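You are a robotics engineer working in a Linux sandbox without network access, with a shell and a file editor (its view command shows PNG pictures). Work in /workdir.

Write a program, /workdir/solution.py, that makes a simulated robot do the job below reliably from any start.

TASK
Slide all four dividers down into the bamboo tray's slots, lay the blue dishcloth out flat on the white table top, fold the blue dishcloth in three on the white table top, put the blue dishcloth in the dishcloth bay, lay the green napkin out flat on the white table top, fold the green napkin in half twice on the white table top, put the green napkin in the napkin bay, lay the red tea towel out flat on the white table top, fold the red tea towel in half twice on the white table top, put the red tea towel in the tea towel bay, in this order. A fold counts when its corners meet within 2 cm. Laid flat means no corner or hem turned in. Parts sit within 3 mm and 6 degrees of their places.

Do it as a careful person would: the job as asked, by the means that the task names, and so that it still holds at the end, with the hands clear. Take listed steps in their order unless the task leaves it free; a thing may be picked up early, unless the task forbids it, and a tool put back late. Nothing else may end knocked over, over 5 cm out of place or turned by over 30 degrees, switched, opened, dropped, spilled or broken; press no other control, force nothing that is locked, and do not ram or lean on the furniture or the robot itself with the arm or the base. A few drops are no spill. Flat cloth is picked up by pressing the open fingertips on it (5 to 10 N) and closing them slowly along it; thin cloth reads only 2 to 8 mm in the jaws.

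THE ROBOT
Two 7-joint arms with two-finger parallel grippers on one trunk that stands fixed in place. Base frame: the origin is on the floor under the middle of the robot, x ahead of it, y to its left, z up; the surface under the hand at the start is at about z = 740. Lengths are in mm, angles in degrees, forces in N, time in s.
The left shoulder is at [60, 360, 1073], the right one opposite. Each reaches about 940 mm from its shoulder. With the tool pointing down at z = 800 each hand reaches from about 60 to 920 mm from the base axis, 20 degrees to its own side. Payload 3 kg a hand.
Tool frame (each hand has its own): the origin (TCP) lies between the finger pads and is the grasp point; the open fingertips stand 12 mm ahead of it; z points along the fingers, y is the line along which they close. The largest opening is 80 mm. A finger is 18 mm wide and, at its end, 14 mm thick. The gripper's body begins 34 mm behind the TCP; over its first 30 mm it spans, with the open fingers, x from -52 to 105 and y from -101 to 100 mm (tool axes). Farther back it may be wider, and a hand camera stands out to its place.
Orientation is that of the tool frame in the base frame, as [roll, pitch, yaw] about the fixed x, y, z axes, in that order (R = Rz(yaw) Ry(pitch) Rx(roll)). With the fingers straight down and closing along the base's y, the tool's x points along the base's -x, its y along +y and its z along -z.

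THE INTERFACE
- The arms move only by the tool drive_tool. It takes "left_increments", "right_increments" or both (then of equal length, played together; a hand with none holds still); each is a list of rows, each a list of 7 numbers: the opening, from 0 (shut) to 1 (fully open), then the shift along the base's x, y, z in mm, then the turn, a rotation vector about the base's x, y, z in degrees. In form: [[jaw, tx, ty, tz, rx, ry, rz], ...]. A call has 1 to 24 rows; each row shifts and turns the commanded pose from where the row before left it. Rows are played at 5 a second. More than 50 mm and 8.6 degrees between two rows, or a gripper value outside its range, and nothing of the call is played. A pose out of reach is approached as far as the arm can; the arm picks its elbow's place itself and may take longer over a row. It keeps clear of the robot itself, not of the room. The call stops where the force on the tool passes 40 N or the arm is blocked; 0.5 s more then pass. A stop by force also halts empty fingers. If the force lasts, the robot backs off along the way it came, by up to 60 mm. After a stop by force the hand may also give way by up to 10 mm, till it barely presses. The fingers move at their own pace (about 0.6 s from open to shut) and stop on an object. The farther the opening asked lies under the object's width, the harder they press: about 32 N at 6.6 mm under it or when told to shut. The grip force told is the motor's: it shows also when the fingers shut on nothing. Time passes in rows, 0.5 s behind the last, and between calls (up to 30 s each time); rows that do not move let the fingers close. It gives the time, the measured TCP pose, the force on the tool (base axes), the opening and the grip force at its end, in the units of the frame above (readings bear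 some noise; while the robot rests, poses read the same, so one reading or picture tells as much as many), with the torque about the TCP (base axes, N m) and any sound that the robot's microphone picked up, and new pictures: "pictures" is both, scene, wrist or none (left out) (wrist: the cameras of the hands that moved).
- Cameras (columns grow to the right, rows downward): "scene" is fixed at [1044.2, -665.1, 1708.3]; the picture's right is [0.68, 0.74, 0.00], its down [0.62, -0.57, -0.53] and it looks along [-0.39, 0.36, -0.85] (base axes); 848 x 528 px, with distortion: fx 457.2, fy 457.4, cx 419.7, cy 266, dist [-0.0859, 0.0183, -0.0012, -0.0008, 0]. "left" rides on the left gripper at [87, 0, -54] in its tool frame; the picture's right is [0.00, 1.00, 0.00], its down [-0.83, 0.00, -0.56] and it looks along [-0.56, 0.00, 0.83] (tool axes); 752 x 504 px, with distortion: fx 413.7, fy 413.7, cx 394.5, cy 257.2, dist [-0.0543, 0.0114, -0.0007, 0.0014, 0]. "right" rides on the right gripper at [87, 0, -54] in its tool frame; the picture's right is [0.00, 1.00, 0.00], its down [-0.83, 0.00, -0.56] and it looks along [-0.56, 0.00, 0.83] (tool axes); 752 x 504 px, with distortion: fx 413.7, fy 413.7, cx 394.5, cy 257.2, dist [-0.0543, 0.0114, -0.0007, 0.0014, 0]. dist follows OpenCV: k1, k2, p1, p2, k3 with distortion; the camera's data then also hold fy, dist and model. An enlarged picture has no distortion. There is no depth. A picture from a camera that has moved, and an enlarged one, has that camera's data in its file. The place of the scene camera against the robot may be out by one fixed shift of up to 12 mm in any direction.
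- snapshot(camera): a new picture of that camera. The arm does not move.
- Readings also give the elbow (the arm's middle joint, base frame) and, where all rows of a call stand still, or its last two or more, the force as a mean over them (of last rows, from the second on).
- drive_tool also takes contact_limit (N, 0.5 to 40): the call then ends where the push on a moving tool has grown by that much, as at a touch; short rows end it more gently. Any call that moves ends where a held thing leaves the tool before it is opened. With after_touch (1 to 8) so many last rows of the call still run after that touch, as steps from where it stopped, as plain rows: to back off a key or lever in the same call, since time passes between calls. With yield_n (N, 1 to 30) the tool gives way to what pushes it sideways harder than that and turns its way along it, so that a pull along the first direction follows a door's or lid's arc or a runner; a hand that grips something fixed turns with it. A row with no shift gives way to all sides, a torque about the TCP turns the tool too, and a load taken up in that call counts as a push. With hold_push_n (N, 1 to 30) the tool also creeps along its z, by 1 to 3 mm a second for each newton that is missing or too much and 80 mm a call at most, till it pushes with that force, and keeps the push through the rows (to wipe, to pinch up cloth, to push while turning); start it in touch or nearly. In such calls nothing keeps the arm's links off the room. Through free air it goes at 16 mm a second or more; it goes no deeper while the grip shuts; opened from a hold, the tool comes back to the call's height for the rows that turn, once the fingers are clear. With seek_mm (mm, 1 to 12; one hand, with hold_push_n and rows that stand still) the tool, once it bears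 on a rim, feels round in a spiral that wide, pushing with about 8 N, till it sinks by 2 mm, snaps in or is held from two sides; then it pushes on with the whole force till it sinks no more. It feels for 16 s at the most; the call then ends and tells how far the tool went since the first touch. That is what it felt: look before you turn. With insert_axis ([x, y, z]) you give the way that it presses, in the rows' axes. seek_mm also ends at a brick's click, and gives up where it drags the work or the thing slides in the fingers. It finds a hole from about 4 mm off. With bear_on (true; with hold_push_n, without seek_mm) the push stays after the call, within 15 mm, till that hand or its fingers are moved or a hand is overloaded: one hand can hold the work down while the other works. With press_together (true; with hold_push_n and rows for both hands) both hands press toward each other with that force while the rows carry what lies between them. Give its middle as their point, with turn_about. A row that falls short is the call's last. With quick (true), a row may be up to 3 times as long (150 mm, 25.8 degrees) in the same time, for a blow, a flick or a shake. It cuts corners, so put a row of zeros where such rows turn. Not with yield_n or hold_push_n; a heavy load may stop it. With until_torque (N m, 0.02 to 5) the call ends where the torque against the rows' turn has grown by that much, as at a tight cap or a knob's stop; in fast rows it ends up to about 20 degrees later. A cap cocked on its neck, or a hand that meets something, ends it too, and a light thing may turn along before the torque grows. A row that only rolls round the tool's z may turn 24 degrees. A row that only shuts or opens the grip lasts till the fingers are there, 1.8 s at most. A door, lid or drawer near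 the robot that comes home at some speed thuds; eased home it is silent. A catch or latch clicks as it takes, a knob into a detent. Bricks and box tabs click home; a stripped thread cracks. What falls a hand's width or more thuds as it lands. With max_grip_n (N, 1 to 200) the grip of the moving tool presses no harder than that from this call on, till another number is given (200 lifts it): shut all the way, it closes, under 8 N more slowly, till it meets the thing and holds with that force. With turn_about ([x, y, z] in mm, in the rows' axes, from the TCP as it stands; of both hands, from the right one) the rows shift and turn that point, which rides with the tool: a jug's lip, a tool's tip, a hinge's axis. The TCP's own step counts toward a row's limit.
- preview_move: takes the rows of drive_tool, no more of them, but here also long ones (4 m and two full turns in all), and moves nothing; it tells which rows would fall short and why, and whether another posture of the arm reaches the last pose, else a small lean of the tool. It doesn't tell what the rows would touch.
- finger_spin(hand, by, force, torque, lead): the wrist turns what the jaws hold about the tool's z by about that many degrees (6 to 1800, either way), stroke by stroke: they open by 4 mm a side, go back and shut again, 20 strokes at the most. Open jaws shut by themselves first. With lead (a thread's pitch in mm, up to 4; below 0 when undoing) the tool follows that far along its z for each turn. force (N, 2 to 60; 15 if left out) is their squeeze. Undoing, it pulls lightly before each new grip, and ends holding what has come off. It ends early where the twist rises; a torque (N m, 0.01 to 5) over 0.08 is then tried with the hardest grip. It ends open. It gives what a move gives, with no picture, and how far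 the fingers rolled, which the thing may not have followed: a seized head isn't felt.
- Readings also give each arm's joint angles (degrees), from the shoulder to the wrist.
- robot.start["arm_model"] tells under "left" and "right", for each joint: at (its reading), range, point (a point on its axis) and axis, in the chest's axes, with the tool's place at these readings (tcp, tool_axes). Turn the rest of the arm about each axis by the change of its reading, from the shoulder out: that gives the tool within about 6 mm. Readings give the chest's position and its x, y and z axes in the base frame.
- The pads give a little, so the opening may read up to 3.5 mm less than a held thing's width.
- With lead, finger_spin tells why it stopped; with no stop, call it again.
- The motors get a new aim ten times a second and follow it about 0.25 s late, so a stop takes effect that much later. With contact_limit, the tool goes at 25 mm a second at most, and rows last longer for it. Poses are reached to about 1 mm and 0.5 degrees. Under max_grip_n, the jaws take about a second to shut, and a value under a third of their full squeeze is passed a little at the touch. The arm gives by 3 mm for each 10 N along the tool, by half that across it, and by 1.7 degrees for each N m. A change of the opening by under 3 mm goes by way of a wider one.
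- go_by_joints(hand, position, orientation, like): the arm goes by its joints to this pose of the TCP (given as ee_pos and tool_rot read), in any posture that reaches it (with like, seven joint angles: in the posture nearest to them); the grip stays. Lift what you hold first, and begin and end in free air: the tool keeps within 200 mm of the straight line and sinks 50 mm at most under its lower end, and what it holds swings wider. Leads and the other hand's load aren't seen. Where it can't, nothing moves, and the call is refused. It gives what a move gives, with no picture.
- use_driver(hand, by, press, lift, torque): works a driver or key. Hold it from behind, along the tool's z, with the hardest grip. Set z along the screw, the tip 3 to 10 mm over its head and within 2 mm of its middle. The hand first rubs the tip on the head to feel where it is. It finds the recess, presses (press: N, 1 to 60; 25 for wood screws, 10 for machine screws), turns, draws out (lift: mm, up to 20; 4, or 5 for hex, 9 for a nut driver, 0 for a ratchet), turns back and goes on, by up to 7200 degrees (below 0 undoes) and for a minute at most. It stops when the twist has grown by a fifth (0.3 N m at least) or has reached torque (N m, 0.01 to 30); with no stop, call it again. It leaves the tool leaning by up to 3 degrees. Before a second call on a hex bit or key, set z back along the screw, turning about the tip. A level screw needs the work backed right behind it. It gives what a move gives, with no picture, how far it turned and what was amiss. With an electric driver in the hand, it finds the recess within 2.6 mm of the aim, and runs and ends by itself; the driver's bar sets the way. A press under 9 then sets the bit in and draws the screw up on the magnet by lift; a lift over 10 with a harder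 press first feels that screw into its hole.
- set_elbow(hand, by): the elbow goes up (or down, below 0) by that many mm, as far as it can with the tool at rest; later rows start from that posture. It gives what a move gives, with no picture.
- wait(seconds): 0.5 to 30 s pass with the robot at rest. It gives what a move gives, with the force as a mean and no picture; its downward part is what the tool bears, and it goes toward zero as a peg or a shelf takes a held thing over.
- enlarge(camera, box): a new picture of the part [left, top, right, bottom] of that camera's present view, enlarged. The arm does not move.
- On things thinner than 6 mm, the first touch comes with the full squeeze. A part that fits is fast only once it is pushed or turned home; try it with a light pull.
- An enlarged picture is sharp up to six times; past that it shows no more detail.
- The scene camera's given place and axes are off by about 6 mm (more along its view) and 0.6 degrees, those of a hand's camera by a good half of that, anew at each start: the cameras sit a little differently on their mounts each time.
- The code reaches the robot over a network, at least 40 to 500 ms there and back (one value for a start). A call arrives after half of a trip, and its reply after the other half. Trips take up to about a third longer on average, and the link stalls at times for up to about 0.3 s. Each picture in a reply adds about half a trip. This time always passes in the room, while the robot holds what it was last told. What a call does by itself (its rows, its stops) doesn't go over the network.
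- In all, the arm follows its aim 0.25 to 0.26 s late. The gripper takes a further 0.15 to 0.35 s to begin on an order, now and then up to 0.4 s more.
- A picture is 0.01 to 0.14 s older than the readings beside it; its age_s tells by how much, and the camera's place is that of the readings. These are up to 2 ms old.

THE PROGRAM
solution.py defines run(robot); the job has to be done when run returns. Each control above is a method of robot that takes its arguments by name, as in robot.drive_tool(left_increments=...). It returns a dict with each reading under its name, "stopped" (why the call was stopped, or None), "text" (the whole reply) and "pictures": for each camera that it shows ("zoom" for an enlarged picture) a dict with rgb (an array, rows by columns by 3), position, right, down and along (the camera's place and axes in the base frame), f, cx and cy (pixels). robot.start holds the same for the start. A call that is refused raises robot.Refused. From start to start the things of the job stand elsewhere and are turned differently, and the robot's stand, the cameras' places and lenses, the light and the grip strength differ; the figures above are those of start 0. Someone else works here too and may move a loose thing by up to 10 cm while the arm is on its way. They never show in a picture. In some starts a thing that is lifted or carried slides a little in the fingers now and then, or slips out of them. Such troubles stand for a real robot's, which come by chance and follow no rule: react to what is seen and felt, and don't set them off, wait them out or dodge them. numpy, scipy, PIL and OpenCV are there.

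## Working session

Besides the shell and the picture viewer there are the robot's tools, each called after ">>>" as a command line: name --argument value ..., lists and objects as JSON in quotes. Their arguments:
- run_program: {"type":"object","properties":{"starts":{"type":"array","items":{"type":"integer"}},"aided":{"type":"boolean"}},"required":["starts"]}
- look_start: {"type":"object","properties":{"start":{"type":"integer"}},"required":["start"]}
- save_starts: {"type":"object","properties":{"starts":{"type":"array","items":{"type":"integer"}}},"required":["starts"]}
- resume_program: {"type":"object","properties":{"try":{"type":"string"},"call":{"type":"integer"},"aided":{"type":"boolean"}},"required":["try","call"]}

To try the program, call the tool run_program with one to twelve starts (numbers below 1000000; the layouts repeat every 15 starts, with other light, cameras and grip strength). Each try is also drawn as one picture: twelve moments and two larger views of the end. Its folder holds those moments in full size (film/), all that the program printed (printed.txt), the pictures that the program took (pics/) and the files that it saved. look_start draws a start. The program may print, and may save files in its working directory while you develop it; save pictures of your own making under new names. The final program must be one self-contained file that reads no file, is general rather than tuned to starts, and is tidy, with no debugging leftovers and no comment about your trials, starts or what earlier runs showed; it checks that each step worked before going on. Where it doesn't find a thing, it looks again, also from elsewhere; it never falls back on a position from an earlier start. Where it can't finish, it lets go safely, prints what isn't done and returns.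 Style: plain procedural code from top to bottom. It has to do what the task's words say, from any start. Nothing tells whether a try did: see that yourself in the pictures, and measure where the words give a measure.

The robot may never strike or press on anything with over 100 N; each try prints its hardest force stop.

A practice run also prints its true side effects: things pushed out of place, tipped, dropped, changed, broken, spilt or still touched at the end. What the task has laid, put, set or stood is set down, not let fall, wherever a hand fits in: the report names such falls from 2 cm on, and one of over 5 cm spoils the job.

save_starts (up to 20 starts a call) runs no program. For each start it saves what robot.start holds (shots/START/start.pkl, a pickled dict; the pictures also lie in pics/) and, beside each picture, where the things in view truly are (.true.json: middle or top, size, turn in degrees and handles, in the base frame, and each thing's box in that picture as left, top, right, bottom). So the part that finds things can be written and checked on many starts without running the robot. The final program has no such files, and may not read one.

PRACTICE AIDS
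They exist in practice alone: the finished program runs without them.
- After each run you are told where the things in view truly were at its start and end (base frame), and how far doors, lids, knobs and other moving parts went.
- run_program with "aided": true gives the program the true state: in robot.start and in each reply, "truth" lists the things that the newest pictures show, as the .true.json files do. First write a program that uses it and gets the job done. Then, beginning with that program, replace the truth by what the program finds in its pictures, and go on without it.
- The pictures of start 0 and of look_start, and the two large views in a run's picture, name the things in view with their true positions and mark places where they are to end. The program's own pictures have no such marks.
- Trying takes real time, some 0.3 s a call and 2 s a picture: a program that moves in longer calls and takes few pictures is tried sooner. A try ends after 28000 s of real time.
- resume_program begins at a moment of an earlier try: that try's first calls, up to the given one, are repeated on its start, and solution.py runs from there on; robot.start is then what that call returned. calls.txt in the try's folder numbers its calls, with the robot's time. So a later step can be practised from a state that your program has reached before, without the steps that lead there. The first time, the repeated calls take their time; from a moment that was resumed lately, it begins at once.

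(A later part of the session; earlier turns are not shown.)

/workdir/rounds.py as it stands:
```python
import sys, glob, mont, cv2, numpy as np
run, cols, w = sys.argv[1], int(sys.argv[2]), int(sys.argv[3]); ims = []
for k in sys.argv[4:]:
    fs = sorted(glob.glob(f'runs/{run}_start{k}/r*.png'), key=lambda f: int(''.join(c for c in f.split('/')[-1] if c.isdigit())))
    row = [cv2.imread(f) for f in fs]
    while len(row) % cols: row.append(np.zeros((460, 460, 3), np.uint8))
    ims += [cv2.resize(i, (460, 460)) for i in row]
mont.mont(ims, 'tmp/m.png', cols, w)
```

>>> run_program --starts '[72,73,74,75,76,77,78,79,80,81,82,83]' --aided true

```text
start 72: the program ran to its end; ended at 187 s after 77 calls; force stops 2, the hardest at 40 N; side effects: none; picture: runs/015_start72/film.png
truly, at the start (base frame, mm): tray divider middle [561.0, -186.0, 760.0], turned -83.0 degrees; tray divider middle [617.0, -148.0, 760.0], turned -91.0 degrees; tray divider middle [664.0, -155.0, 760.0], turned -95.0 degrees; tray divider middle [851.0, -221.0, 760.0], turned -108.0 degrees; blue dishcloth middle [554.0, 93.0, 755.0]; white table top top [820.0, -200.0, 740.0], turned -90.0 degrees; dishcloth bay top [575.0, -555.0, 745.0], turned -90.0 degrees; green napkin middle [811.0, 87.0, 756.0]; napkin bay top [725.0, -555.0, 745.0], turned -90.0 degrees; red tea towel middle [661.0, 354.0, 760.0]; tea towel bay top [902.0, -555.0, 745.0], turned -90.0 degrees
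truly, at the end (base frame, mm): tray divider middle [562.0, -776.0, 752.0], turned -179.0 degrees; tray divider middle [560.0, -834.0, 746.0], turned -168.0 degrees; tray divider middle [589.0, -734.0, 746.0], turned -180.0 degrees; tray divider middle [590.0, -748.0, 772.0], turned -179.0 degrees; blue dishcloth middle [793.0, -18.0, 757.0]; white table top top [820.0, -200.0, 740.0], turned -90.0 degrees; dishcloth bay top [575.0, -555.0, 745.0], turned -90.0 degrees; green napkin middle [896.0, 429.0, 760.0]; napkin bay top [725.0, -555.0, 745.0], turned -90.0 degrees; red tea towel middle [661.0, 354.0, 760.0]; tea towel bay top [902.0, -555.0, 745.0], turned -90.0 degrees

start 73: the program ran to its end; ended at 303 s after 106 calls; force stops 2, the hardest at 40 N; side effects: wl divider2 on the floor; picture: runs/015_start73/film.png
truly, at the start (base frame, mm): tray divider middle [510.0, -120.0, 760.0], turned -90.0 degrees; tray divider middle [598.0, -109.0, 760.0], turned 68.0 degrees; tray divider middle [475.0, -126.0, 760.0], turned -92.0 degrees; tray divider middle [700.0, -131.0, 760.0], turned -91.0 degrees; blue dishcloth middle [585.0, 197.0, 755.0]; white table top top [820.0, -100.0, 740.0], turned -90.0 degrees; dishcloth bay top [575.0, -455.0, 745.0], turned -90.0 degrees; green napkin middle [835.0, 185.0, 758.0]; napkin bay top [725.0, -455.0, 745.0], turned -90.0 degrees; red tea towel middle [695.0, 436.0, 759.0]; tea towel bay top [902.0, -455.0, 745.0], turned -90.0 degrees; bamboo drawer tray middle [752.0, -455.0, 763.0], turned -90.0 degrees
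truly, at the end (base frame, mm): tray divider middle [563.0, -649.0, 758.0], turned -179.0 degrees; tray divider middle [569.0, -685.0, 746.0], turned -3.0 degrees; tray divider middle [370.0, 28.0, 6.0], turned -109.0 degrees; tray divider middle [591.0, -635.0, 746.0], turned -179.0 degrees; blue dishcloth middle [810.0, -501.0, 769.0]; white table top top [820.0, -100.0, 740.0], turned -90.0 degrees; dishcloth bay top [576.0, -455.0, 745.0], turned -90.0 degrees; green napkin middle [593.0, -1.0, 744.0]; napkin bay top [726.0, -455.0, 745.0], turned -90.0 degrees; red tea towel middle [695.0, 436.0, 759.0]; tea towel bay top [902.0, -455.0, 745.0], turned -90.0 degrees

start 74: the program ran to its end; ended at 311 s after 101 calls; force stops 0; side effects: none; picture: runs/015_start74/film.png
truly, at the start (base frame, mm): tray divider middle [502.0, -123.0, 760.0], turned -88.0 degrees; tray divider middle [639.0, -80.0, 760.0], turned -67.0 degrees; tray divider middle [867.0, -73.0, 760.0], turned -89.0 degrees; tray divider middle [770.0, -101.0, 760.0], turned -83.0 degrees; blue dishcloth middle [570.0, 202.0, 756.0]; white table top top [820.0, -100.0, 740.0], turned -90.0 degrees; dishcloth bay top [575.0, -455.0, 745.0], turned -90.0 degrees; green napkin middle [816.0, 187.0, 756.0]; napkin bay top [725.0, -455.0, 745.0], turned -90.0 degrees; red tea towel middle [675.0, 426.0, 759.0]; tea towel bay top [902.0, -455.0, 745.0], turned -90.0 degrees; bamboo drawer tray middle [752.0, -455.0, 763.0], turned -90.0 degrees
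truly, at the end (base frame, mm): tray divider middle [562.0, -662.0, 754.0], turned 178.0 degrees; tray divider middle [567.0, -690.0, 746.0], turned 178.0 degrees; tray divider middle [587.0, -633.0, 760.0], turned 179.0 degrees; tray divider middle [595.0, -619.0, 761.0], turned 180.0 degrees; blue dishcloth middle [809.0, -500.0, 773.0]; white table top top [820.0, -100.0, 740.0], turned -90.0 degrees; dishcloth bay top [575.0, -455.0, 745.0], turned -90.0 degrees; green napkin middle [957.0, 233.0, 762.0]; napkin bay top [725.0, -455.0, 745.0], turned -90.0 degrees; red tea towel middle [593.0, 5.0, 744.0]; tea towel bay top [902.0, -455.0, 745.0], turned -90.0 degrees

start 75: the program ran to its end; ended at 200 s after 79 calls; force stops 0; side effects: none; picture: runs/015_start75/film.png
truly, at the start (base frame, mm): tray divider middle [514.0, -163.0, 760.0], turned -85.0 degrees; tray divider middle [582.0, -229.0, 760.0], turned -83.0 degrees; tray divider middle [654.0, -225.0, 760.0], turned -91.0 degrees; tray divider middle [829.0, -235.0, 760.0], turned 128.0 degrees; blue dishcloth middle [560.0, 104.0, 755.0]; white table top top [820.0, -200.0, 740.0], turned -90.0 degrees; dishcloth bay top [575.0, -555.0, 745.0], turned -90.0 degrees; green napkin middle [815.0, 99.0, 756.0]; napkin bay top [725.0, -555.0, 745.0], turned -90.0 degrees; red tea towel middle [696.0, 326.0, 766.0]; tea towel bay top [902.0, -555.0, 745.0], turned -90.0 degrees
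truly, at the end (base frame, mm): tray divider middle [555.0, -787.0, 758.0], turned -178.0 degrees; tray divider middle [559.0, -783.0, 746.0], turned -177.0 degrees; tray divider middle [571.0, -833.0, 746.0], turned -174.0 degrees; tray divider middle [585.0, -735.0, 746.0], turned 0.0 degrees; blue dishcloth middle [770.0, 16.0, 762.0]; white table top top [820.0, -200.0, 740.0], turned -90.0 degrees; dishcloth bay top [575.0, -555.0, 745.0], turned -90.0 degrees; green napkin middle [901.0, 423.0, 763.0]; napkin bay top [725.0, -555.0, 745.0], turned -90.0 degrees; red tea towel middle [696.0, 326.0, 766.0]; tea towel bay top [902.0, -555.0, 745.0], turned -90.0 degrees

start 76: the program ran to its end; ended at 316 s after 113 calls; force stops 0; side effects: none; picture: runs/015_start76/film.png
truly, at the start (base frame, mm): tray divider middle [525.0, -196.0, 760.0], turned 85.0 degrees; tray divider middle [595.0, -228.0, 760.0], turned -86.0 degrees; tray divider middle [659.0, -128.0, 760.0], turned -90.0 degrees; tray divider middle [874.0, -220.0, 760.0], turned 86.0 degrees; blue dishcloth middle [569.0, 85.0, 755.0]; white table top top [820.0, -200.0, 740.0], turned -90.0 degrees; dishcloth bay top [575.0, -555.0, 745.0], turned -90.0 degrees; green napkin middle [833.0, 88.0, 758.0]; napkin bay top [725.0, -555.0, 745.0], turned -90.0 degrees; red tea towel middle [669.0, 342.0, 758.0]; tea towel bay top [902.0, -555.0, 745.0], turned -90.0 degrees; bamboo drawer tray middle [752.0, -555.0, 763.0], turned -90.0 degrees
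truly, at the end (base frame, mm): tray divider middle [563.0, -745.0, 765.0], turned 1.0 degrees; tray divider middle [566.0, -782.0, 746.0], turned -179.0 degrees; tray divider middle [578.0, -737.0, 746.0], turned -179.0 degrees; tray divider middle [596.0, -778.0, 758.0], turned 1.0 degrees; blue dishcloth middle [809.0, -598.0, 764.0]; white table top top [820.0, -200.0, 740.0], turned -90.0 degrees; dishcloth bay top [576.0, -555.0, 745.0], turned -90.0 degrees; green napkin middle [676.0, 3.0, 742.0]; napkin bay top [726.0, -555.0, 745.0], turned -90.0 degrees; red tea towel middle [669.0, 342.0, 758.0]; tea towel bay top [902.0, -555.0, 745.0], turned -90.0 degrees

start 77: the program ran to its end; ended at 301 s after 112 calls; force stops 0; side effects: none; picture: runs/015_start77/film.png
truly, at the start (base frame, mm): tray divider middle [552.0, -233.0, 760.0], turned -100.0 degrees; tray divider middle [643.0, -226.0, 760.0], turned -91.0 degrees; tray divider middle [706.0, -232.0, 760.0], turned -77.0 degrees; tray divider middle [844.0, -189.0, 760.0], turned 68.0 degrees; blue dishcloth middle [557.0, 93.0, 754.0]; white table top top [820.0, -200.0, 740.0], turned -90.0 degrees; dishcloth bay top [575.0, -555.0, 745.0], turned -90.0 degrees; green napkin middle [814.0, 87.0, 755.0]; napkin bay top [725.0, -555.0, 745.0], turned -90.0 degrees; red tea towel middle [684.0, 306.0, 759.0]; tea towel bay top [902.0, -555.0, 745.0], turned -90.0 degrees; bamboo drawer tray middle [752.0, -555.0, 763.0], turned -90.0 degrees
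truly, at the end (base frame, mm): tray divider middle [564.0, -737.0, 746.0], turned 177.0 degrees; tray divider middle [550.0, -867.0, 746.0], turned -160.0 degrees; tray divider middle [585.0, -786.0, 753.0], turned -180.0 degrees; tray divider middle [613.0, -760.0, 761.0], turned 10.0 degrees; blue dishcloth middle [810.0, -591.0, 770.0]; white table top top [820.0, -200.0, 740.0], turned -90.0 degrees; dishcloth bay top [576.0, -555.0, 745.0], turned -90.0 degrees; green napkin middle [963.0, 136.0, 754.0]; napkin bay top [726.0, -555.0, 745.0], turned -90.0 degrees; red tea towel middle [700.0, -2.0, 743.0]; tea towel bay top [902.0, -555.0, 745.0], turned -90.0 degrees

start 78: the program ran to its end; ended at 278 s after 100 calls; force stops 3, the hardest at 40 N; side effects: none; picture: runs/015_start78/film.png
truly, at the start (base frame, mm): tray divider middle [541.0, -120.0, 760.0], turned -78.0 degrees; tray divider middle [614.0, -92.0, 760.0], turned -92.0 degrees; tray divider middle [669.0, -19.0, 760.0], turned 87.0 degrees; tray divider middle [838.0, -93.0, 760.0], turned -64.0 degrees; blue dishcloth middle [570.0, 202.0, 756.0]; white table top top [820.0, -100.0, 740.0], turned -90.0 degrees; dishcloth bay top [575.0, -455.0, 745.0], turned -90.0 degrees; green napkin middle [791.0, 194.0, 757.0]; napkin bay top [725.0, -455.0, 745.0], turned -90.0 degrees; red tea towel middle [697.0, 456.0, 760.0]; tea towel bay top [902.0, -455.0, 745.0], turned -90.0 degrees; bamboo drawer tray middle [752.0, -455.0, 763.0], turned -90.0 degrees
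truly, at the end (base frame, mm): tray divider middle [562.0, -679.0, 746.0], turned 180.0 degrees; tray divider middle [570.0, -634.0, 746.0], turned 180.0 degrees; tray divider middle [576.0, -724.0, 746.0], turned 0.0 degrees; tray divider middle [591.0, -659.0, 758.0], turned -172.0 degrees; blue dishcloth middle [786.0, -9.0, 763.0]; white table top top [820.0, -100.0, 740.0], turned -90.0 degrees; dishcloth bay top [576.0, -455.0, 745.0], turned -90.0 degrees; green napkin middle [916.0, 521.0, 756.0]; napkin bay top [726.0, -455.0, 745.0], turned -90.0 degrees; red tea towel middle [697.0, 456.0, 760.0]; tea towel bay top [902.0, -455.0, 745.0], turned -90.0 degrees; bamboo drawer tray middle [752.0, -455.0, 763.0], turned -90.0 degrees

start 79: the program ran to its end; ended at 312 s after 110 calls; force stops 1, the hardest at 40 N; side effects: none; picture: runs/015_start79/film.png
truly, at the start (base frame, mm): tray divider middle [543.0, -125.0, 760.0], turned 101.0 degrees; tray divider middle [653.0, -8.0, 760.0], turned -85.0 degrees; tray divider middle [880.0, -132.0, 760.0], turned 75.0 degrees; tray divider middle [764.0, -117.0, 760.0], turned -99.0 degrees; blue dishcloth middle [558.0, 220.0, 754.0]; white table top top [820.0, -100.0, 740.0], turned -90.0 degrees; dishcloth bay top [575.0, -455.0, 745.0], turned -90.0 degrees; green napkin middle [827.0, 188.0, 755.0]; napkin bay top [725.0, -455.0, 745.0], turned -90.0 degrees; red tea towel middle [676.0, 466.0, 760.0]; tea towel bay top [902.0, -455.0, 745.0], turned -90.0 degrees; bamboo drawer tray middle [752.0, -455.0, 763.0], turned -90.0 degrees
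truly, at the end (base frame, mm): tray divider middle [564.0, -660.0, 754.0], turned -1.0 degrees; tray divider middle [567.0, -687.0, 746.0], turned 179.0 degrees; tray divider middle [582.0, -634.0, 767.0], turned 0.0 degrees; tray divider middle [580.0, -635.0, 754.0], turned 179.0 degrees; blue dishcloth middle [797.0, -488.0, 768.0]; white table top top [820.0, -100.0, 740.0], turned -90.0 degrees; dishcloth bay top [576.0, -454.0, 745.0], turned -90.0 degrees; green napkin middle [638.0, -62.0, 746.0]; napkin bay top [726.0, -455.0, 745.0], turned -90.0 degrees; red tea towel middle [676.0, 466.0, 760.0]; tea towel bay top [902.0, -455.0, 745.0], turned -90.0 degrees

start 80: the program ran to its end; ended at 318 s after 109 calls; force stops 0; side effects: none; picture: runs/015_start80/film.png
truly, at the start (base frame, mm): tray divider middle [511.0, -106.0, 760.0], turned -91.0 degrees; tray divider middle [818.0, -99.0, 760.0], turned 80.0 degrees; tray divider middle [674.0, -126.0, 760.0], turned -80.0 degrees; tray divider middle [758.0, -97.0, 760.0], turned -88.0 degrees; blue dishcloth middle [561.0, 207.0, 754.0]; white table top top [820.0, -100.0, 740.0], turned -90.0 degrees; dishcloth bay top [575.0, -455.0, 745.0], turned -90.0 degrees; green napkin middle [839.0, 221.0, 756.0]; napkin bay top [725.0, -455.0, 745.0], turned -90.0 degrees; red tea towel middle [704.0, 440.0, 760.0]; tea towel bay top [902.0, -455.0, 745.0], turned -90.0 degrees; bamboo drawer tray middle [752.0, -455.0, 763.0], turned -90.0 degrees
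truly, at the end (base frame, mm): tray divider middle [567.0, -678.0, 765.0], turned -1.0 degrees; tray divider middle [576.0, -647.0, 752.0], turned 179.0 degrees; tray divider middle [593.0, -634.0, 760.0], turned 180.0 degrees; blue dishcloth middle [795.0, -511.0, 768.0]; white table top top [820.0, -100.0, 740.0], turned -90.0 degrees; dishcloth bay top [576.0, -455.0, 745.0], turned -90.0 degrees; green napkin middle [986.0, 227.0, 754.0]; napkin bay top [726.0, -455.0, 745.0], turned -90.0 degrees; red tea towel middle [568.0, -10.0, 747.0]; tea towel bay top [902.0, -455.0, 745.0], turned -90.0 degrees

start 81: the program ran to its end; ended at 287 s after 105 calls; force stops 5, the hardest at 40 N; side effects: none; picture: runs/015_start81/film.png
truly, at the start (base frame, mm): tray divider middle [546.0, -111.0, 760.0], turned -90.0 degrees; tray divider middle [592.0, -90.0, 760.0], turned -86.0 degrees; tray divider middle [672.0, -117.0, 760.0], turned 106.0 degrees; tray divider middle [787.0, -122.0, 760.0], turned 94.0 degrees; blue dishcloth middle [570.0, 202.0, 756.0]; white table top top [820.0, -100.0, 740.0], turned -90.0 degrees; dishcloth bay top [575.0, -455.0, 745.0], turned -90.0 degrees; green napkin middle [791.0, 194.0, 757.0]; napkin bay top [725.0, -455.0, 745.0], turned -90.0 degrees; red tea towel middle [682.0, 435.0, 761.0]; tea towel bay top [902.0, -455.0, 745.0], turned -90.0 degrees
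truly, at the end (base frame, mm): tray divider middle [561.0, -694.0, 758.0], turned 178.0 degrees; tray divider middle [567.0, -682.0, 746.0], turned 180.0 degrees; tray divider middle [579.0, -641.0, 751.0], turned 0.0 degrees; tray divider middle [596.0, -634.0, 761.0], turned 0.0 degrees; blue dishcloth middle [776.0, -28.0, 760.0]; white table top top [820.0, -100.0, 740.0], turned -90.0 degrees; dishcloth bay top [576.0, -455.0, 745.0], turned -90.0 degrees; green napkin middle [912.0, 517.0, 760.0]; napkin bay top [726.0, -455.0, 745.0], turned -90.0 degrees; red tea towel middle [682.0, 435.0, 761.0]; tea towel bay top [902.0, -455.0, 745.0], turned -90.0 degrees; bamboo drawer tray middle [752.0, -455.0, 763.0], turned -90.0 degrees

start 82: the program ran to its end; ended at 302 s after 110 calls; force stops 2, the hardest at 40 N; side effects: none; picture: runs/015_start82/film.png
truly, at the start (base frame, mm): tray divider middle [542.0, -163.0, 760.0], turned -100.0 degrees; tray divider middle [637.0, -81.0, 760.0], turned -93.0 degrees; tray divider middle [835.0, -141.0, 760.0], turned -89.0 degrees; tray divider middle [715.0, -115.0, 760.0], turned -91.0 degrees; blue dishcloth middle [554.0, 134.0, 755.0]; white table top top [820.0, -150.0, 740.0], turned -90.0 degrees; dishcloth bay top [575.0, -505.0, 745.0], turned -90.0 degrees; green napkin middle [803.0, 166.0, 759.0]; napkin bay top [725.0, -505.0, 745.0], turned -90.0 degrees; red tea towel middle [648.0, 387.0, 761.0]; tea towel bay top [902.0, -505.0, 745.0], turned -90.0 degrees; bamboo drawer tray middle [752.0, -505.0, 763.0], turned -90.0 degrees
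truly, at the end (base frame, mm): tray divider middle [562.0, -723.0, 753.0], turned 178.0 degrees; tray divider middle [570.0, -757.0, 746.0], turned 179.0 degrees; tray divider middle [577.0, -684.0, 762.0], turned 180.0 degrees; tray divider middle [579.0, -693.0, 753.0], turned 178.0 degrees; blue dishcloth middle [799.0, -552.0, 768.0]; white table top top [820.0, -150.0, 740.0], turned -90.0 degrees; dishcloth bay top [576.0, -505.0, 745.0], turned -90.0 degrees; green napkin middle [647.0, 14.0, 742.0]; napkin bay top [726.0, -505.0, 745.0], turned -90.0 degrees; red tea towel middle [648.0, 387.0, 761.0]; tea towel bay top [902.0, -505.0, 745.0], turned -90.0 degrees

start 83: the program ran to its end; ended at 313 s after 118 calls; force stops 0; side effects: none; picture: runs/015_start83/film.png
truly, at the start (base frame, mm): tray divider middle [537.0, -195.0, 760.0], turned -102.0 degrees; tray divider middle [627.0, -202.0, 760.0], turned -96.0 degrees; tray divider middle [675.0, -210.0, 760.0], turned -90.0 degrees; tray divider middle [869.0, -225.0, 760.0], turned -109.0 degrees; blue dishcloth middle [570.0, 102.0, 756.0]; white table top top [820.0, -200.0, 740.0], turned -90.0 degrees; dishcloth bay top [575.0, -555.0, 745.0], turned -90.0 degrees; green napkin middle [791.0, 94.0, 757.0]; napkin bay top [725.0, -555.0, 745.0], turned -90.0 degrees; red tea towel middle [736.0, 334.0, 761.0]; tea towel bay top [902.0, -555.0, 745.0], turned -90.0 degrees; bamboo drawer tray middle [752.0, -555.0, 763.0], turned -90.0 degrees
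truly, at the end (base frame, mm): tray divider middle [556.0, -802.0, 746.0], turned 179.0 degrees; tray divider middle [567.0, -738.0, 746.0], turned -179.0 degrees; tray divider middle [575.0, -858.0, 746.0], turned -175.0 degrees; tray divider middle [559.0, -780.0, 757.0], turned -180.0 degrees; blue dishcloth middle [819.0, -599.0, 765.0]; white table top top [820.0, -200.0, 740.0], turned -90.0 degrees; dishcloth bay top [576.0, -555.0, 745.0], turned -90.0 degrees; green napkin middle [984.0, 117.0, 753.0]; napkin bay top [726.0, -555.0, 745.0], turned -90.0 degrees; red tea towel middle [624.0, -10.0, 743.0]
```

```bash
cd /workdir; python3 rounds.py 015 6 300 72 75 78 81; for k in 72 75 78 81; do echo == $k; grep -v "calibrated\|left [0-9]" runs/015_start$k/notes.txt | cut -c1-150 | sed 's/np.float64//g' | grep -v "grip\|laid" | tail -14; done; grep -h "##" runs/015_start*/calls.log | sed 's/.*##//' | cut -c1-200 | sort | uniq -c | sort -rn | head -5
```

```text
== 72
[34] stretched 167 277 [(6.2, -1.3), (5.7, 2.3)] stopped in row 13 (left hand): the force on the tool changed
[38] round 1 97.8 share 0.478 [198.28 323.9  154.03 104.86] [33.69 23.55]
[42] pinch [42, 42] 0 [758.4   6.5 758.5   5.8] [759.    7.8   4.  759.1   8.    3.4] 2.6
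[44] stretched 186 181 [(3.9, -2.3), (2.8, 3.0)] stopped in row 3 (left hand): the force on the tool changed 
[48] round 2 121.1 share 0.877 [239.17 250.06 206.48 244.58] [12.14  4.57]
[52] drawn [((756.0), [-2.1, -0.7, 5.1]), ((756.3), [-1.0, -1.3, 4.1])] None
[54] round 3 133.9 share 0.985 [248.04 249.72 249.02 246.01] [2.06 2.9 ]
[58] pinch [42, 42] 0 [756.3   6.5 756.3   6.1] [756.2   6.4   5.5 756.4   5.3   5.5] 7.9
[62] fold3 158.8 area 21782 [ 86.61 254.61  81.75 257.2 ] [6.84 5.29]
[68] pinch [70] 2 [752.3   7.7] [752.2   6.4   8.1] 4.1
[70] carried 8.1
[71] short [ 15.  37.  59.  81. 103. 125. 147. 147. 147. 147. 135. 126. 121. 120. 124. 131. 142. 155. 171. 188. 206. 225. 244. 264.] 3
[72] short [ 14.  36.  58.  80. 102. 124. 146. 146. 146. 146. 134. 125. 120. 119. 122. 129. 140. 154. 169. 186. 204. 223. 243. 263.] 2
[77] moved 187.1 area 23427 [152.01 195.78 154.29 130.48] [30.89 24.52]
== 75
[45] pinch [42, 42] 0 [758.2   7.1 755.8   6.2] [758.4   6.4   8.  755.6   7.5   4.8] 7.0
[47] stretched 176 200 [(4.5, -1.6), (4.4, 0.7)] stopped in row 5 (left hand): the force on the tool changed 
[51] round 2 133.6 share 0.913 [257.52 251.3  210.79 245.3 ] [12.1  10.17]
[55] drawn [((756.4), [-1.4, -0.7, 4.5]), ((756.7), [-1.3, 0.3, 2.7])] None
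[57] round 3 145.7 share 0.991 [249.43 251.29 248.8  247.39] [3.41 4.47]
[61] pinch [42, 42] 0 [756.1   6.8 756.2   8.9] [756.2   6.9   6.9 756.5   7.2   4.5] 7.3
[65] fold3 169.9 area 21529 [ 78.13 254.95  88.79 259.16] [ 8.65 10.37]
[69] pinch [70] 0 [756.1   6.3] [755.6   8.2   8.8] 3.9
[70] short [322. 322. 322. 322. 322. 322. 322. 322. 322. 299. 276. 253. 230. 207. 185. 162. 139. 116.  93.  71.  48.  25.  13.  21.] 3
[71] short [11. 23. 46. 69. 69. 69. 69.] 2
[72] carried 8.7
[73] short [ 23.  47.  71.  95. 119. 143. 167. 167. 167. 167. 151. 138. 127. 121. 118. 120. 127. 137. 150. 166. 183. 201. 220. 240.] 3
[74] short [ 22.  46.  70.  94. 118. 142. 166. 166. 166. 166. 150. 137. 126. 119. 117. 119. 125. 136. 149. 164. 182. 200. 219. 239.] 2
[79] moved 200.0 area 20763 [202.01 107.35 135.03 151.83] [31.04 15.97]
== 78
[62] pinch [42, 42] 0 [755.9   7.6 755.9   6.2] [755.7   8.6   5.2 755.9   8.    5.8] 7.9
[64] stretched 230 230 [(5.2, -2.9), (5.5, 3.0)] stopped in row 3 (left hand): the force on the tool changed 
[68] round 5 201.3 share 0.884 [209.12 249.91 228.52 245.21] [27.35  3.38]
[72] drawn [((756.2), [-1.5, -0.5, 4.1]), ((756.4), [-0.8, 0.2, 3.1])] None
[74] round 6 215.9 share 0.999 [248.68 250.   251.96 249.9 ] [2.62 3.95]
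[78] pinch [42, 42] 0 [756.4   6.7 756.2   7.5] [756.7   7.7   4.1 757.    7.4   5.1] 7.8
[82] fold3 242.5 area 21288 [ 80.92 253.73  86.37 261.61] [ 7.47 10.13]
[89] pinch [70] 2 [752.4   7.3] [752.2   8.2   7.4] 4.3
[91] short [ 8. 23. 23. 23. 23.] 3
[92] short [ 6. 24. 24. 24. 24.] 2
[93] carried 7.3
[94] short [ 22.  45.  67.  90. 113. 136. 159. 159. 159. 159. 146. 135. 128. 124. 125. 131. 140. 152. 166. 182. 200. 218. 238. 258.] 3
[95] short [ 20.  43.  66.  89. 112. 135. 158. 158. 158. 158. 144. 134. 127. 124. 125. 130. 139. 151. 166. 182. 200. 219. 238. 258.] 2
[100] moved 277.4 area 21005 [162.54 163.44 146.74 114.2 ] [23.39 14.17]
== 81
[67] drawn [((756.0), [-0.1, 0.9, 4.2]), ((756.6), [-0.5, 0.5, 3.8])] None
[69] round 5 202.1 share 0.959 [227.23 249.71 257.26 249.74] [13.47 10.89]
[75] pinch [58, 58] 2 [752.6   7.1 752.4   6.5] [752.4   8.3   2.6 752.    7.5   3.7] 4.2
[77] stretched 222 225 [(2.6, -3.4), (3.6, 2.4)] stopped in row 3 (right hand): the force on the tool changed
[81] round 6 230.9 share 0.957 [244.91 239.03 243.43 250.09] [6.46 6.34]
[85] pinch [42, 42] 0 [755.8   6.  756.    7.2] [755.9   6.7   4.2 755.9   6.4   5.3] 7.6
[89] fold3 255.7 area 20987 [ 82.45 254.24  79.2  260.19] [6.98 6.39]
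[95] pinch [70] 2 [752.4   7.2] [752.3   7.7   8.4] 4.0
[96] short [332. 332. 332. 332. 332. 332. 332. 332. 332. 308. 285. 261. 237. 213. 189. 165. 141. 118.  94.  70.  46.  22.  10.  26.] 3
[97] short [ 8. 24. 48. 72. 72. 72. 72.] 2
[98] carried 8.1
[99] short [ 23.  47.  70.  94. 118. 142. 166. 166. 166. 166. 150. 137. 127. 120. 118. 120. 127. 137. 150. 165. 182. 200. 219. 239.] 3
[100] short [ 22.  46.  70.  94. 117. 141. 165. 165. 165. 165. 150. 137. 126. 120. 118. 120. 127. 137. 150. 165. 182. 201. 220. 240.] 2
[105] moved 287.0 area 20896 [179.24 145.33 114.92 161.08] [41.96 26.73]
      4  left hand out of reach, approached as far as the arm can: row 1 (row 1: the arm is stretched; short by 10.0 mm and 4.0 degrees)
      3  right hand out of reach, approached as far as the arm can: row 1 (row 1: the arm is stretched; short by 22.0 mm and 0.0 degrees)
      3  right hand out of reach, approached as far as the arm can: row 1 (row 1: the arm is stretched; short by 21.0 mm and 0.0 degrees)
      2  right hand out of reach, approached as far as the arm can: row 1 (row 1: the arm is stretched; short by 8.0 mm and 0.0 degrees)
      2  right hand out of reach, approached as far as the arm can: row 1 (row 1: the arm is stretched; short by 13.0 mm and 0.0 degrees)
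```

View /workdir/tmp/m.png

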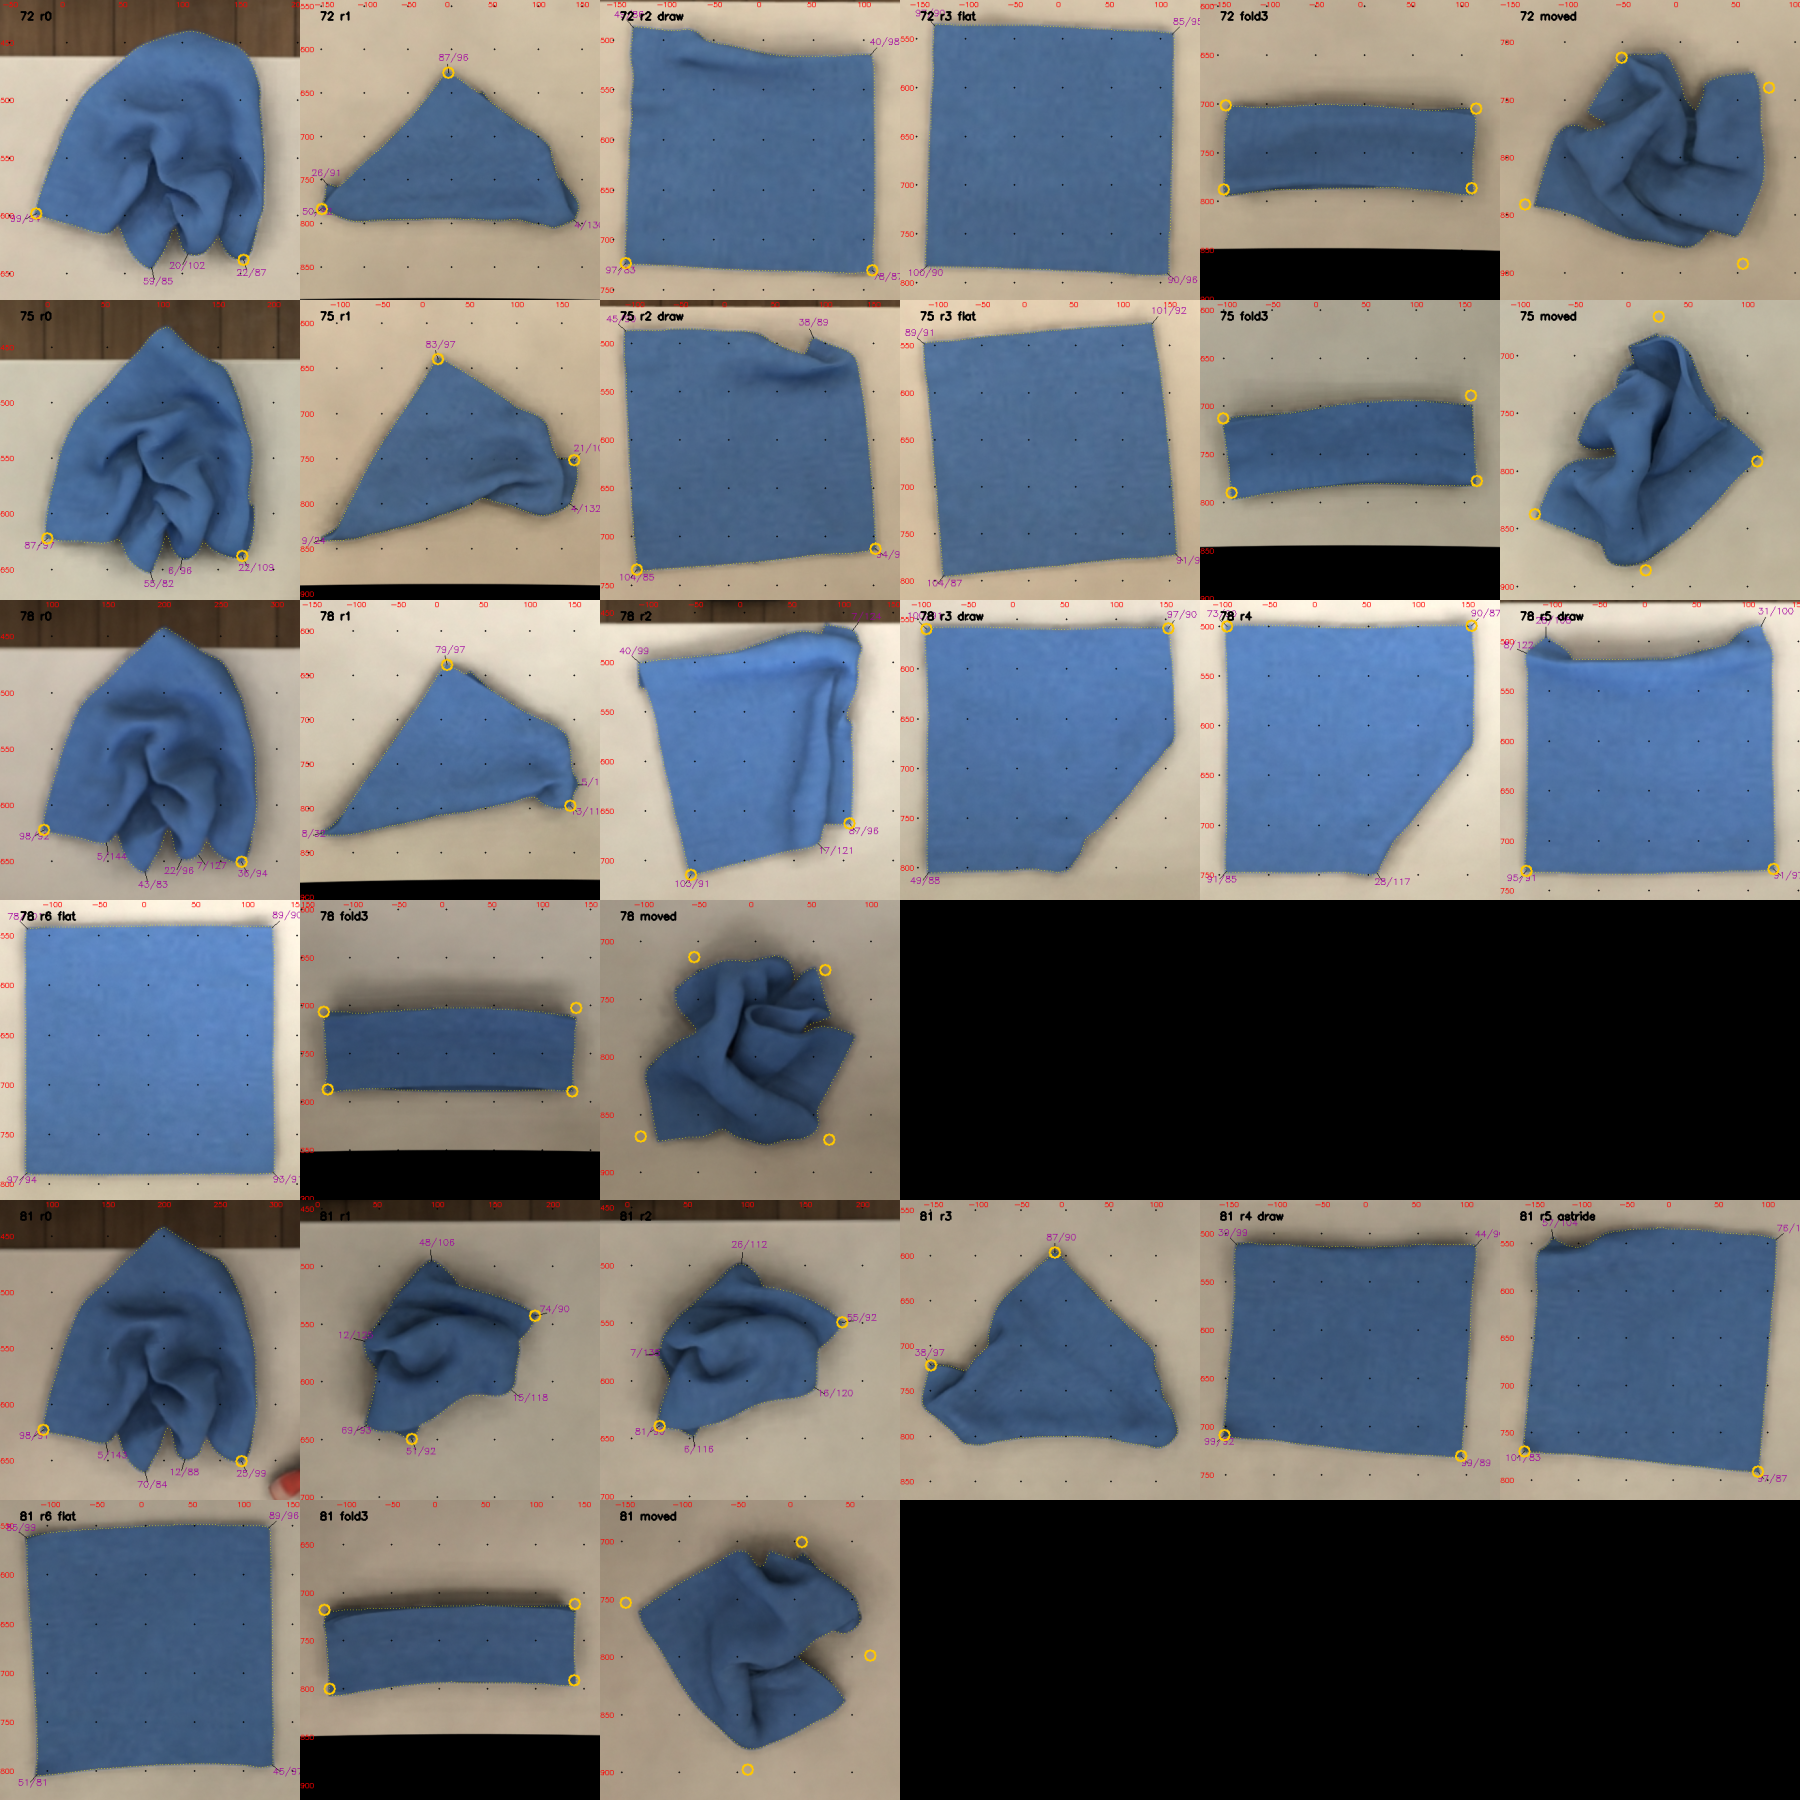

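```bash
cd /workdir && python3 rounds.py 015 6 300 73 76 79 82; for k in 73 76 79 82; do echo == $k; grep -v "calibrated\|left [0-9]" runs/015_start$k/notes.txt | sed 's/np.float64//g; s/stopped in row.*//' | cut -c1-125 | grep -v "grip\|laid\|drawn" ; done
```

```text
== 73
[24] green napkin variant 0 80.7
[25] round 0 84.8 share 0.323 [ 90.58 189.33 207.18 114.42] [29.38 21.93]
[29] pinch [42] 0 [753.4   5.6] [753.4   8.3   1.8] 3.4
[30] hung 1.8 None
[34] round 1 112.9 share 0.764 [289.63 249.35 111.3  294.55] [23.33 48.94]
[38] pinch [np.int64(42), np.int64(42)] 0 [753.7   7.1 753.6   7.5] [753.8   6.7   2.  753.6   5.7   2. ] 3.2
[40] stretched 230 234 [(2.0, -1.6), (2.0, 2.4)] 
[44] round 2 140.2 share 0.88 [210.21 251.7  227.99 252.06] [ 9.61 12.86]
[50] round 3 154.5 share 0.899 [216.07 253.04 227.95 252.22] [7.38 9.17]
[54] pinch [42, 42] 0 [753.7   7.7 753.9   6. ] [753.8   6.8   1.9 754.4   6.3   1.9] 3.4
[56] stretched 236 234 [(1.9, -1.7), (1.9, 2.5)] 
[60] round 4 180.6 share 0.813 [192.96 249.49 213.21 255.18] [ 6.94 10.7 ]
[64] pinch [42, 42] 0 [753.5   7.2 753.5   7.4] [753.6   7.9   2.1 753.5   7.    2. ] 3.1
[66] stretched 230 231 [(2.0, -2.6), (2.0, 1.8)] 
[70] round 5 207.8 share 0.883 [223.59 254.88 215.7  249.53] [10.39 15.03]
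[76] round 6 221.7 share 0.886 [222.96 251.58 220.1  252.48] [11.36 16.05]
[80] pinch [42, 42] 0 [754.    7.7 753.6   8.4] [754.3   6.5   1.7 754.1   6.9   1.8] 3.3
[82] stretched 235 235 [(1.7, -0.1), (2.0, 0.3)] 
[86] round 7 248.1 share 0.749 [185.87 253.45 188.46 249.78] [ 8.2  11.54]
[90] pinch [42, 42] 0 [753.8   5.8 753.6   7.3] [753.8   6.5   1.7 753.6   7.6   2. ] 4.1
[92] stretched 231 227 [(1.7, -1.9), (2.0, 0.7)] 
[96] round 8 275.2 share 0.765 [190.38 246.21 189.28 257.17] [4.14 5.71]
[100] pinch [42, 42] 0 [753.9   8.1 753.9   7.5] [754.2   6.6   1.9 754.1   7.3   1.9] 2.4
[102] stretched 237 241 [(1.9, -2.0), (1.9, 1.7)] 
[106] round 9 302.1 share 0.758 [188.49 253.15 184.16 253.86] [11.33 15.59]
== 76
[9] short [320. 226. 137.  71.  38.  17.  17.] 3
[21] short [627. 542. 457. 372. 288. 203. 119.  34.  51.] 3
[22] short [33. 10. 52.] 2
[24] short [ 37.  80. 122.] 3
[25] short [ 10.  28.  49.  71.  92. 113.] 2
[27] short [22. 46. 70.] 3
[28] short [10. 21. 33. 45. 57. 69.] 2
[31] green napkin variant 1 85.6
[32] round 0 89.9 share 0.265 [170.72 125.05  74.34 160.58] [30.77 21.46]
[36] pinch [42] 0 [754.1   7.6] [754.4   7.3   1. ] 2.9
[37] hung 1.0 None
[41] round 1 114.6 share 0.565 [275.01 208.46 306.94 103.2 ] [31.42 65.13]
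[45] pinch [np.int64(42), np.int64(42)] 0 [754.6   8.  754.6   6.3] [754.6   6.7   1.9 754.7   7.6   5.5] 7.1
[47] stretched 138 140 [(1.9, -1.7), (2.5, 2.7)] 
[51] round 2 148.6 share 0.761 [245.19 149.08 246.45 260.86] [17.74 32.81]
[55] pinch [42, 42] 0 [753.6   7.2 753.7   6.3] [753.5   7.6   1.7 753.9   5.1   1.9] 2.7
[57] stretched 202 208 [(1.7, -2.1), (1.9, 1.5)] 
[61] round 3 174.9 share 0.874 [219.74 248.62 220.24 247.58] [ 9.28 13.34]
[67] round 4 189.3 share 0.984 [252.84 251.35 241.1  249.67] [12.73 17.97]
[71] pinch [42, 42] 0 [753.6   6.7 753.5   7.5] [753.6   6.9   1.9 753.6   6.4   2.4] 8.1
[73] stretched 234 247 [(1.9, -1.9), (2.4, 1.7)] 
[77] round 5 218.9 share 0.775 [186.29 250.97 196.2  254.94] [ 7.57 10.77]
[81] pinch [58, 58] 0 [752.2   5.9 753.    5.7] [752.3   7.6   2.  753.3   8.    2.3] 11.7
[83] stretched 228 229 [(2.0, -2.8), (2.3, 2.3)] 
[87] round 6 254.9 share 0.86 [214.31 257.69 216.73 244.55] [11.68 15.42]
[93] round 7 267.4 share 0.908 [224.57 255.61 227.4  246.6 ] [ 9.61 14.43]
[97] pinch [42, 42] 0 [754.2   8.3 754.    9.9] [753.9   6.2   2.  754.1   7.    2. ] 3.1
[99] stretched 233 230 [(2.0, -3.1), (2.0, 0.8)] 
[103] round 8 291.1 share 0.809 [196.33 255.69 205.09 249.79] [10.03 14.73]
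[107] pinch [42, 42] 0 [753.7   8.6 753.7   6.9] [753.7   8.    1.7 753.7   6.8   2.2] 3.5
[109] stretched 235 233 [(1.7, -2.3), (1.9, 1.7)] 
[113] round 9 316.1 share 0.88 [213.72 254.48 223.05 253.47] [14.86 18.77]
== 79
[21] green napkin variant 2 66.4
[22] round 0 70.8 share 0.333 [156.71 299.66 188.23  60.79] [26.31 47.38]
[26] pinch [42] 0 [753.5   7.9] [753.3   5.4   2.2] 2.8
[27] hung 2.2 None
[31] round 1 95.1 share 0.74 [287.2  140.34 215.29 268.84] [19.66 38.97]
[35] pinch [np.int64(42), np.int64(42)] 0 [754.3   5.7 754.4   6.4] [754.4   7.1   2.  754.6   5.1   4.7] 7.2
[37] stretched 135 131 [(2.0, -1.1), (2.3, 1.7)] 
[41] round 2 128.1 share 0.75 [252.77 144.56 244.87 248.55] [15.34 27.51]
[45] pinch [42, 42] 0 [753.6   5.8 753.7   8.2] [753.6   7.2   1.4 753.7   5.9   4.5] 7.2
[47] stretched 206 214 [(1.4, -1.9), (2.4, 3.2)] 
[51] round 3 158.1 share 0.73 [250.84 156.62 235.5  241.11] [21.25 37.45]
[55] pinch [42, 42] 0 [754.2   7.5 754.5   8. ] [754.2   7.8   2.1 754.7   5.4   2.5] 2.1
[57] stretched 139 135 [(2.1, -0.8), (2.5, 0.8)] 
[61] round 4 180.4 share 0.699 [235.37 152.6  217.3  245.08] [13.58 23.87]
[65] pinch [42, 42] 0 [753.5   8.6 754.1   7.3] [753.7   6.6   1.5 754.    8.6   2.5] 3.1
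[67] stretched 204 210 [(1.5, -1.3), (2.5, 1.2)] 
[71] round 5 205.7 share 0.659 [207.   151.88 233.69 230.67] [10.24 15.65]
[75] pinch [42, 42] 0 [754.1   6.8 754.6   7. ] [754.2   7.8   2.1 754.6   7.3   2.7] 3.6
[77] stretched 136 138 [(2.1, -0.3), (2.7, 0.6)] 
[81] round 6 230.3 share 0.698 [222.47 153.52 227.27 247.22] [10.66 16.15]
[85] pinch [42, 42] 0 [753.5   8.6 753.6   8.3] [753.6   7.1   2.  753.6   6.    3.6] 7.2
[87] stretched 209 217 [(1.9, -1.9), (2.5, 2.1)] 
[91] round 7 259.1 share 0.701 [226.1  167.45 219.09 228.9 ] [17.47  6.48]
[95] pinch [42, 42] 0 [754.    7.5 754.3   7.3] [754.1   6.6   2.1 754.7   8.    4.4] 7.4
[97] stretched 147 142 [(2.1, 0.2), (2.6, 0.3)] 
[101] round 8 288.4 share 0.701 [228.76 168.62 199.53 249.69] [15.22 10.2 ]
[105] pinch [42, 42] 0 [753.9   7.4 753.7   8.6] [754.    7.3   5.5 753.8   9.    5. ] 7.4
[106] give up [0.0, 2.0] 
[110] round 9 312.1 share 0.659 [236.93 182.34 194.2  207.18] [15.97 13.46]
== 82
[19] short [ 8. 16. 38. 60. 82.] 3
[20] short [ 6.  6. 17. 28. 39. 50. 61. 72. 84.] 2
[23] green napkin variant 3 68.6
[24] round 0 72.2 share 0.289 [ 76.16 160.66 211.31 137.84] [27.19 26.01]
[28] pinch [42] 0 [753.6   6.9] [753.6   6.1   1.8] 2.4
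[29] hung 1.8 None
[33] round 1 97.9 share 0.711 [262.36 250.72 106.14 287.35] [20.9  44.17]
[39] pinch [58, 58] 2 [752.5   7.6 752.3   7. ] [752.3   7.    1.9 752.5   8.7   2.4] 4.7
[41] stretched 226 225 [(1.8, -0.9), (2.4, 0.9)] 
[45] round 2 131.6 share 0.918 [233.24 226.77 252.91 256.14] [24.8  37.07]
[52] round 3 147.4 share 1.003 [252.32 247.81 254.8  254.93] [24.36 35.21]
[56] pinch [42, 42] 0 [753.7   8.  753.6   6.5] [753.8   5.4   2.1 753.5   7.8   1.8] 3.0
[58] stretched 232 232 [(2.0, -2.2), (1.8, 2.6)] 
[62] round 4 170.9 share 0.902 [213.58 247.34 241.09 255.26] [15.77 23.66]
[68] round 5 184.6 share 1.007 [250.16 247.35 251.17 258.39] [11.69 17.91]
[72] pinch [42, 42] 0 [753.6   7.8 753.4   6.6] [753.5   5.2   4.3 753.4   6.5   1.9] 7.4
[74] stretched 227 226 [(1.8, -2.2), (1.9, 1.8)] 
[78] round 6 212.4 share 0.902 [228.73 247.92 220.29 255.55] [9.37 9.54]
[84] round 7 225.8 share 0.918 [228.38 248.65 225.58 257.09] [13.11  9.5 ]
[88] pinch [42, 42] 0 [753.5   7.3 753.7   7.1] [753.8   8.3   1.6 753.5   5.9   2.1] 7.3
[90] stretched 232 232 [(1.6, -1.6), (2.1, 1.4)] 
[94] round 8 255.7 share 0.792 [203.56 258.14 186.29 249.02] [6.14 9.8 ]
[98] pinch [58, 58] 0 [753.2   8.9 752.3   7. ] [753.4   5.6   2.2 752.3   8.1   2.7] 7.3
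[100] stretched 228 238 [(2.2, -1.5), (2.6, -0.2)] 
[104] round 9 288.7 share 0.867 [216.02 244.52 216.95 257.6 ] [9.45 8.14]
[110] round 10 301.2 share 0.894 [220.94 248.24 222.53 257.47] [4.51 5.75]
```

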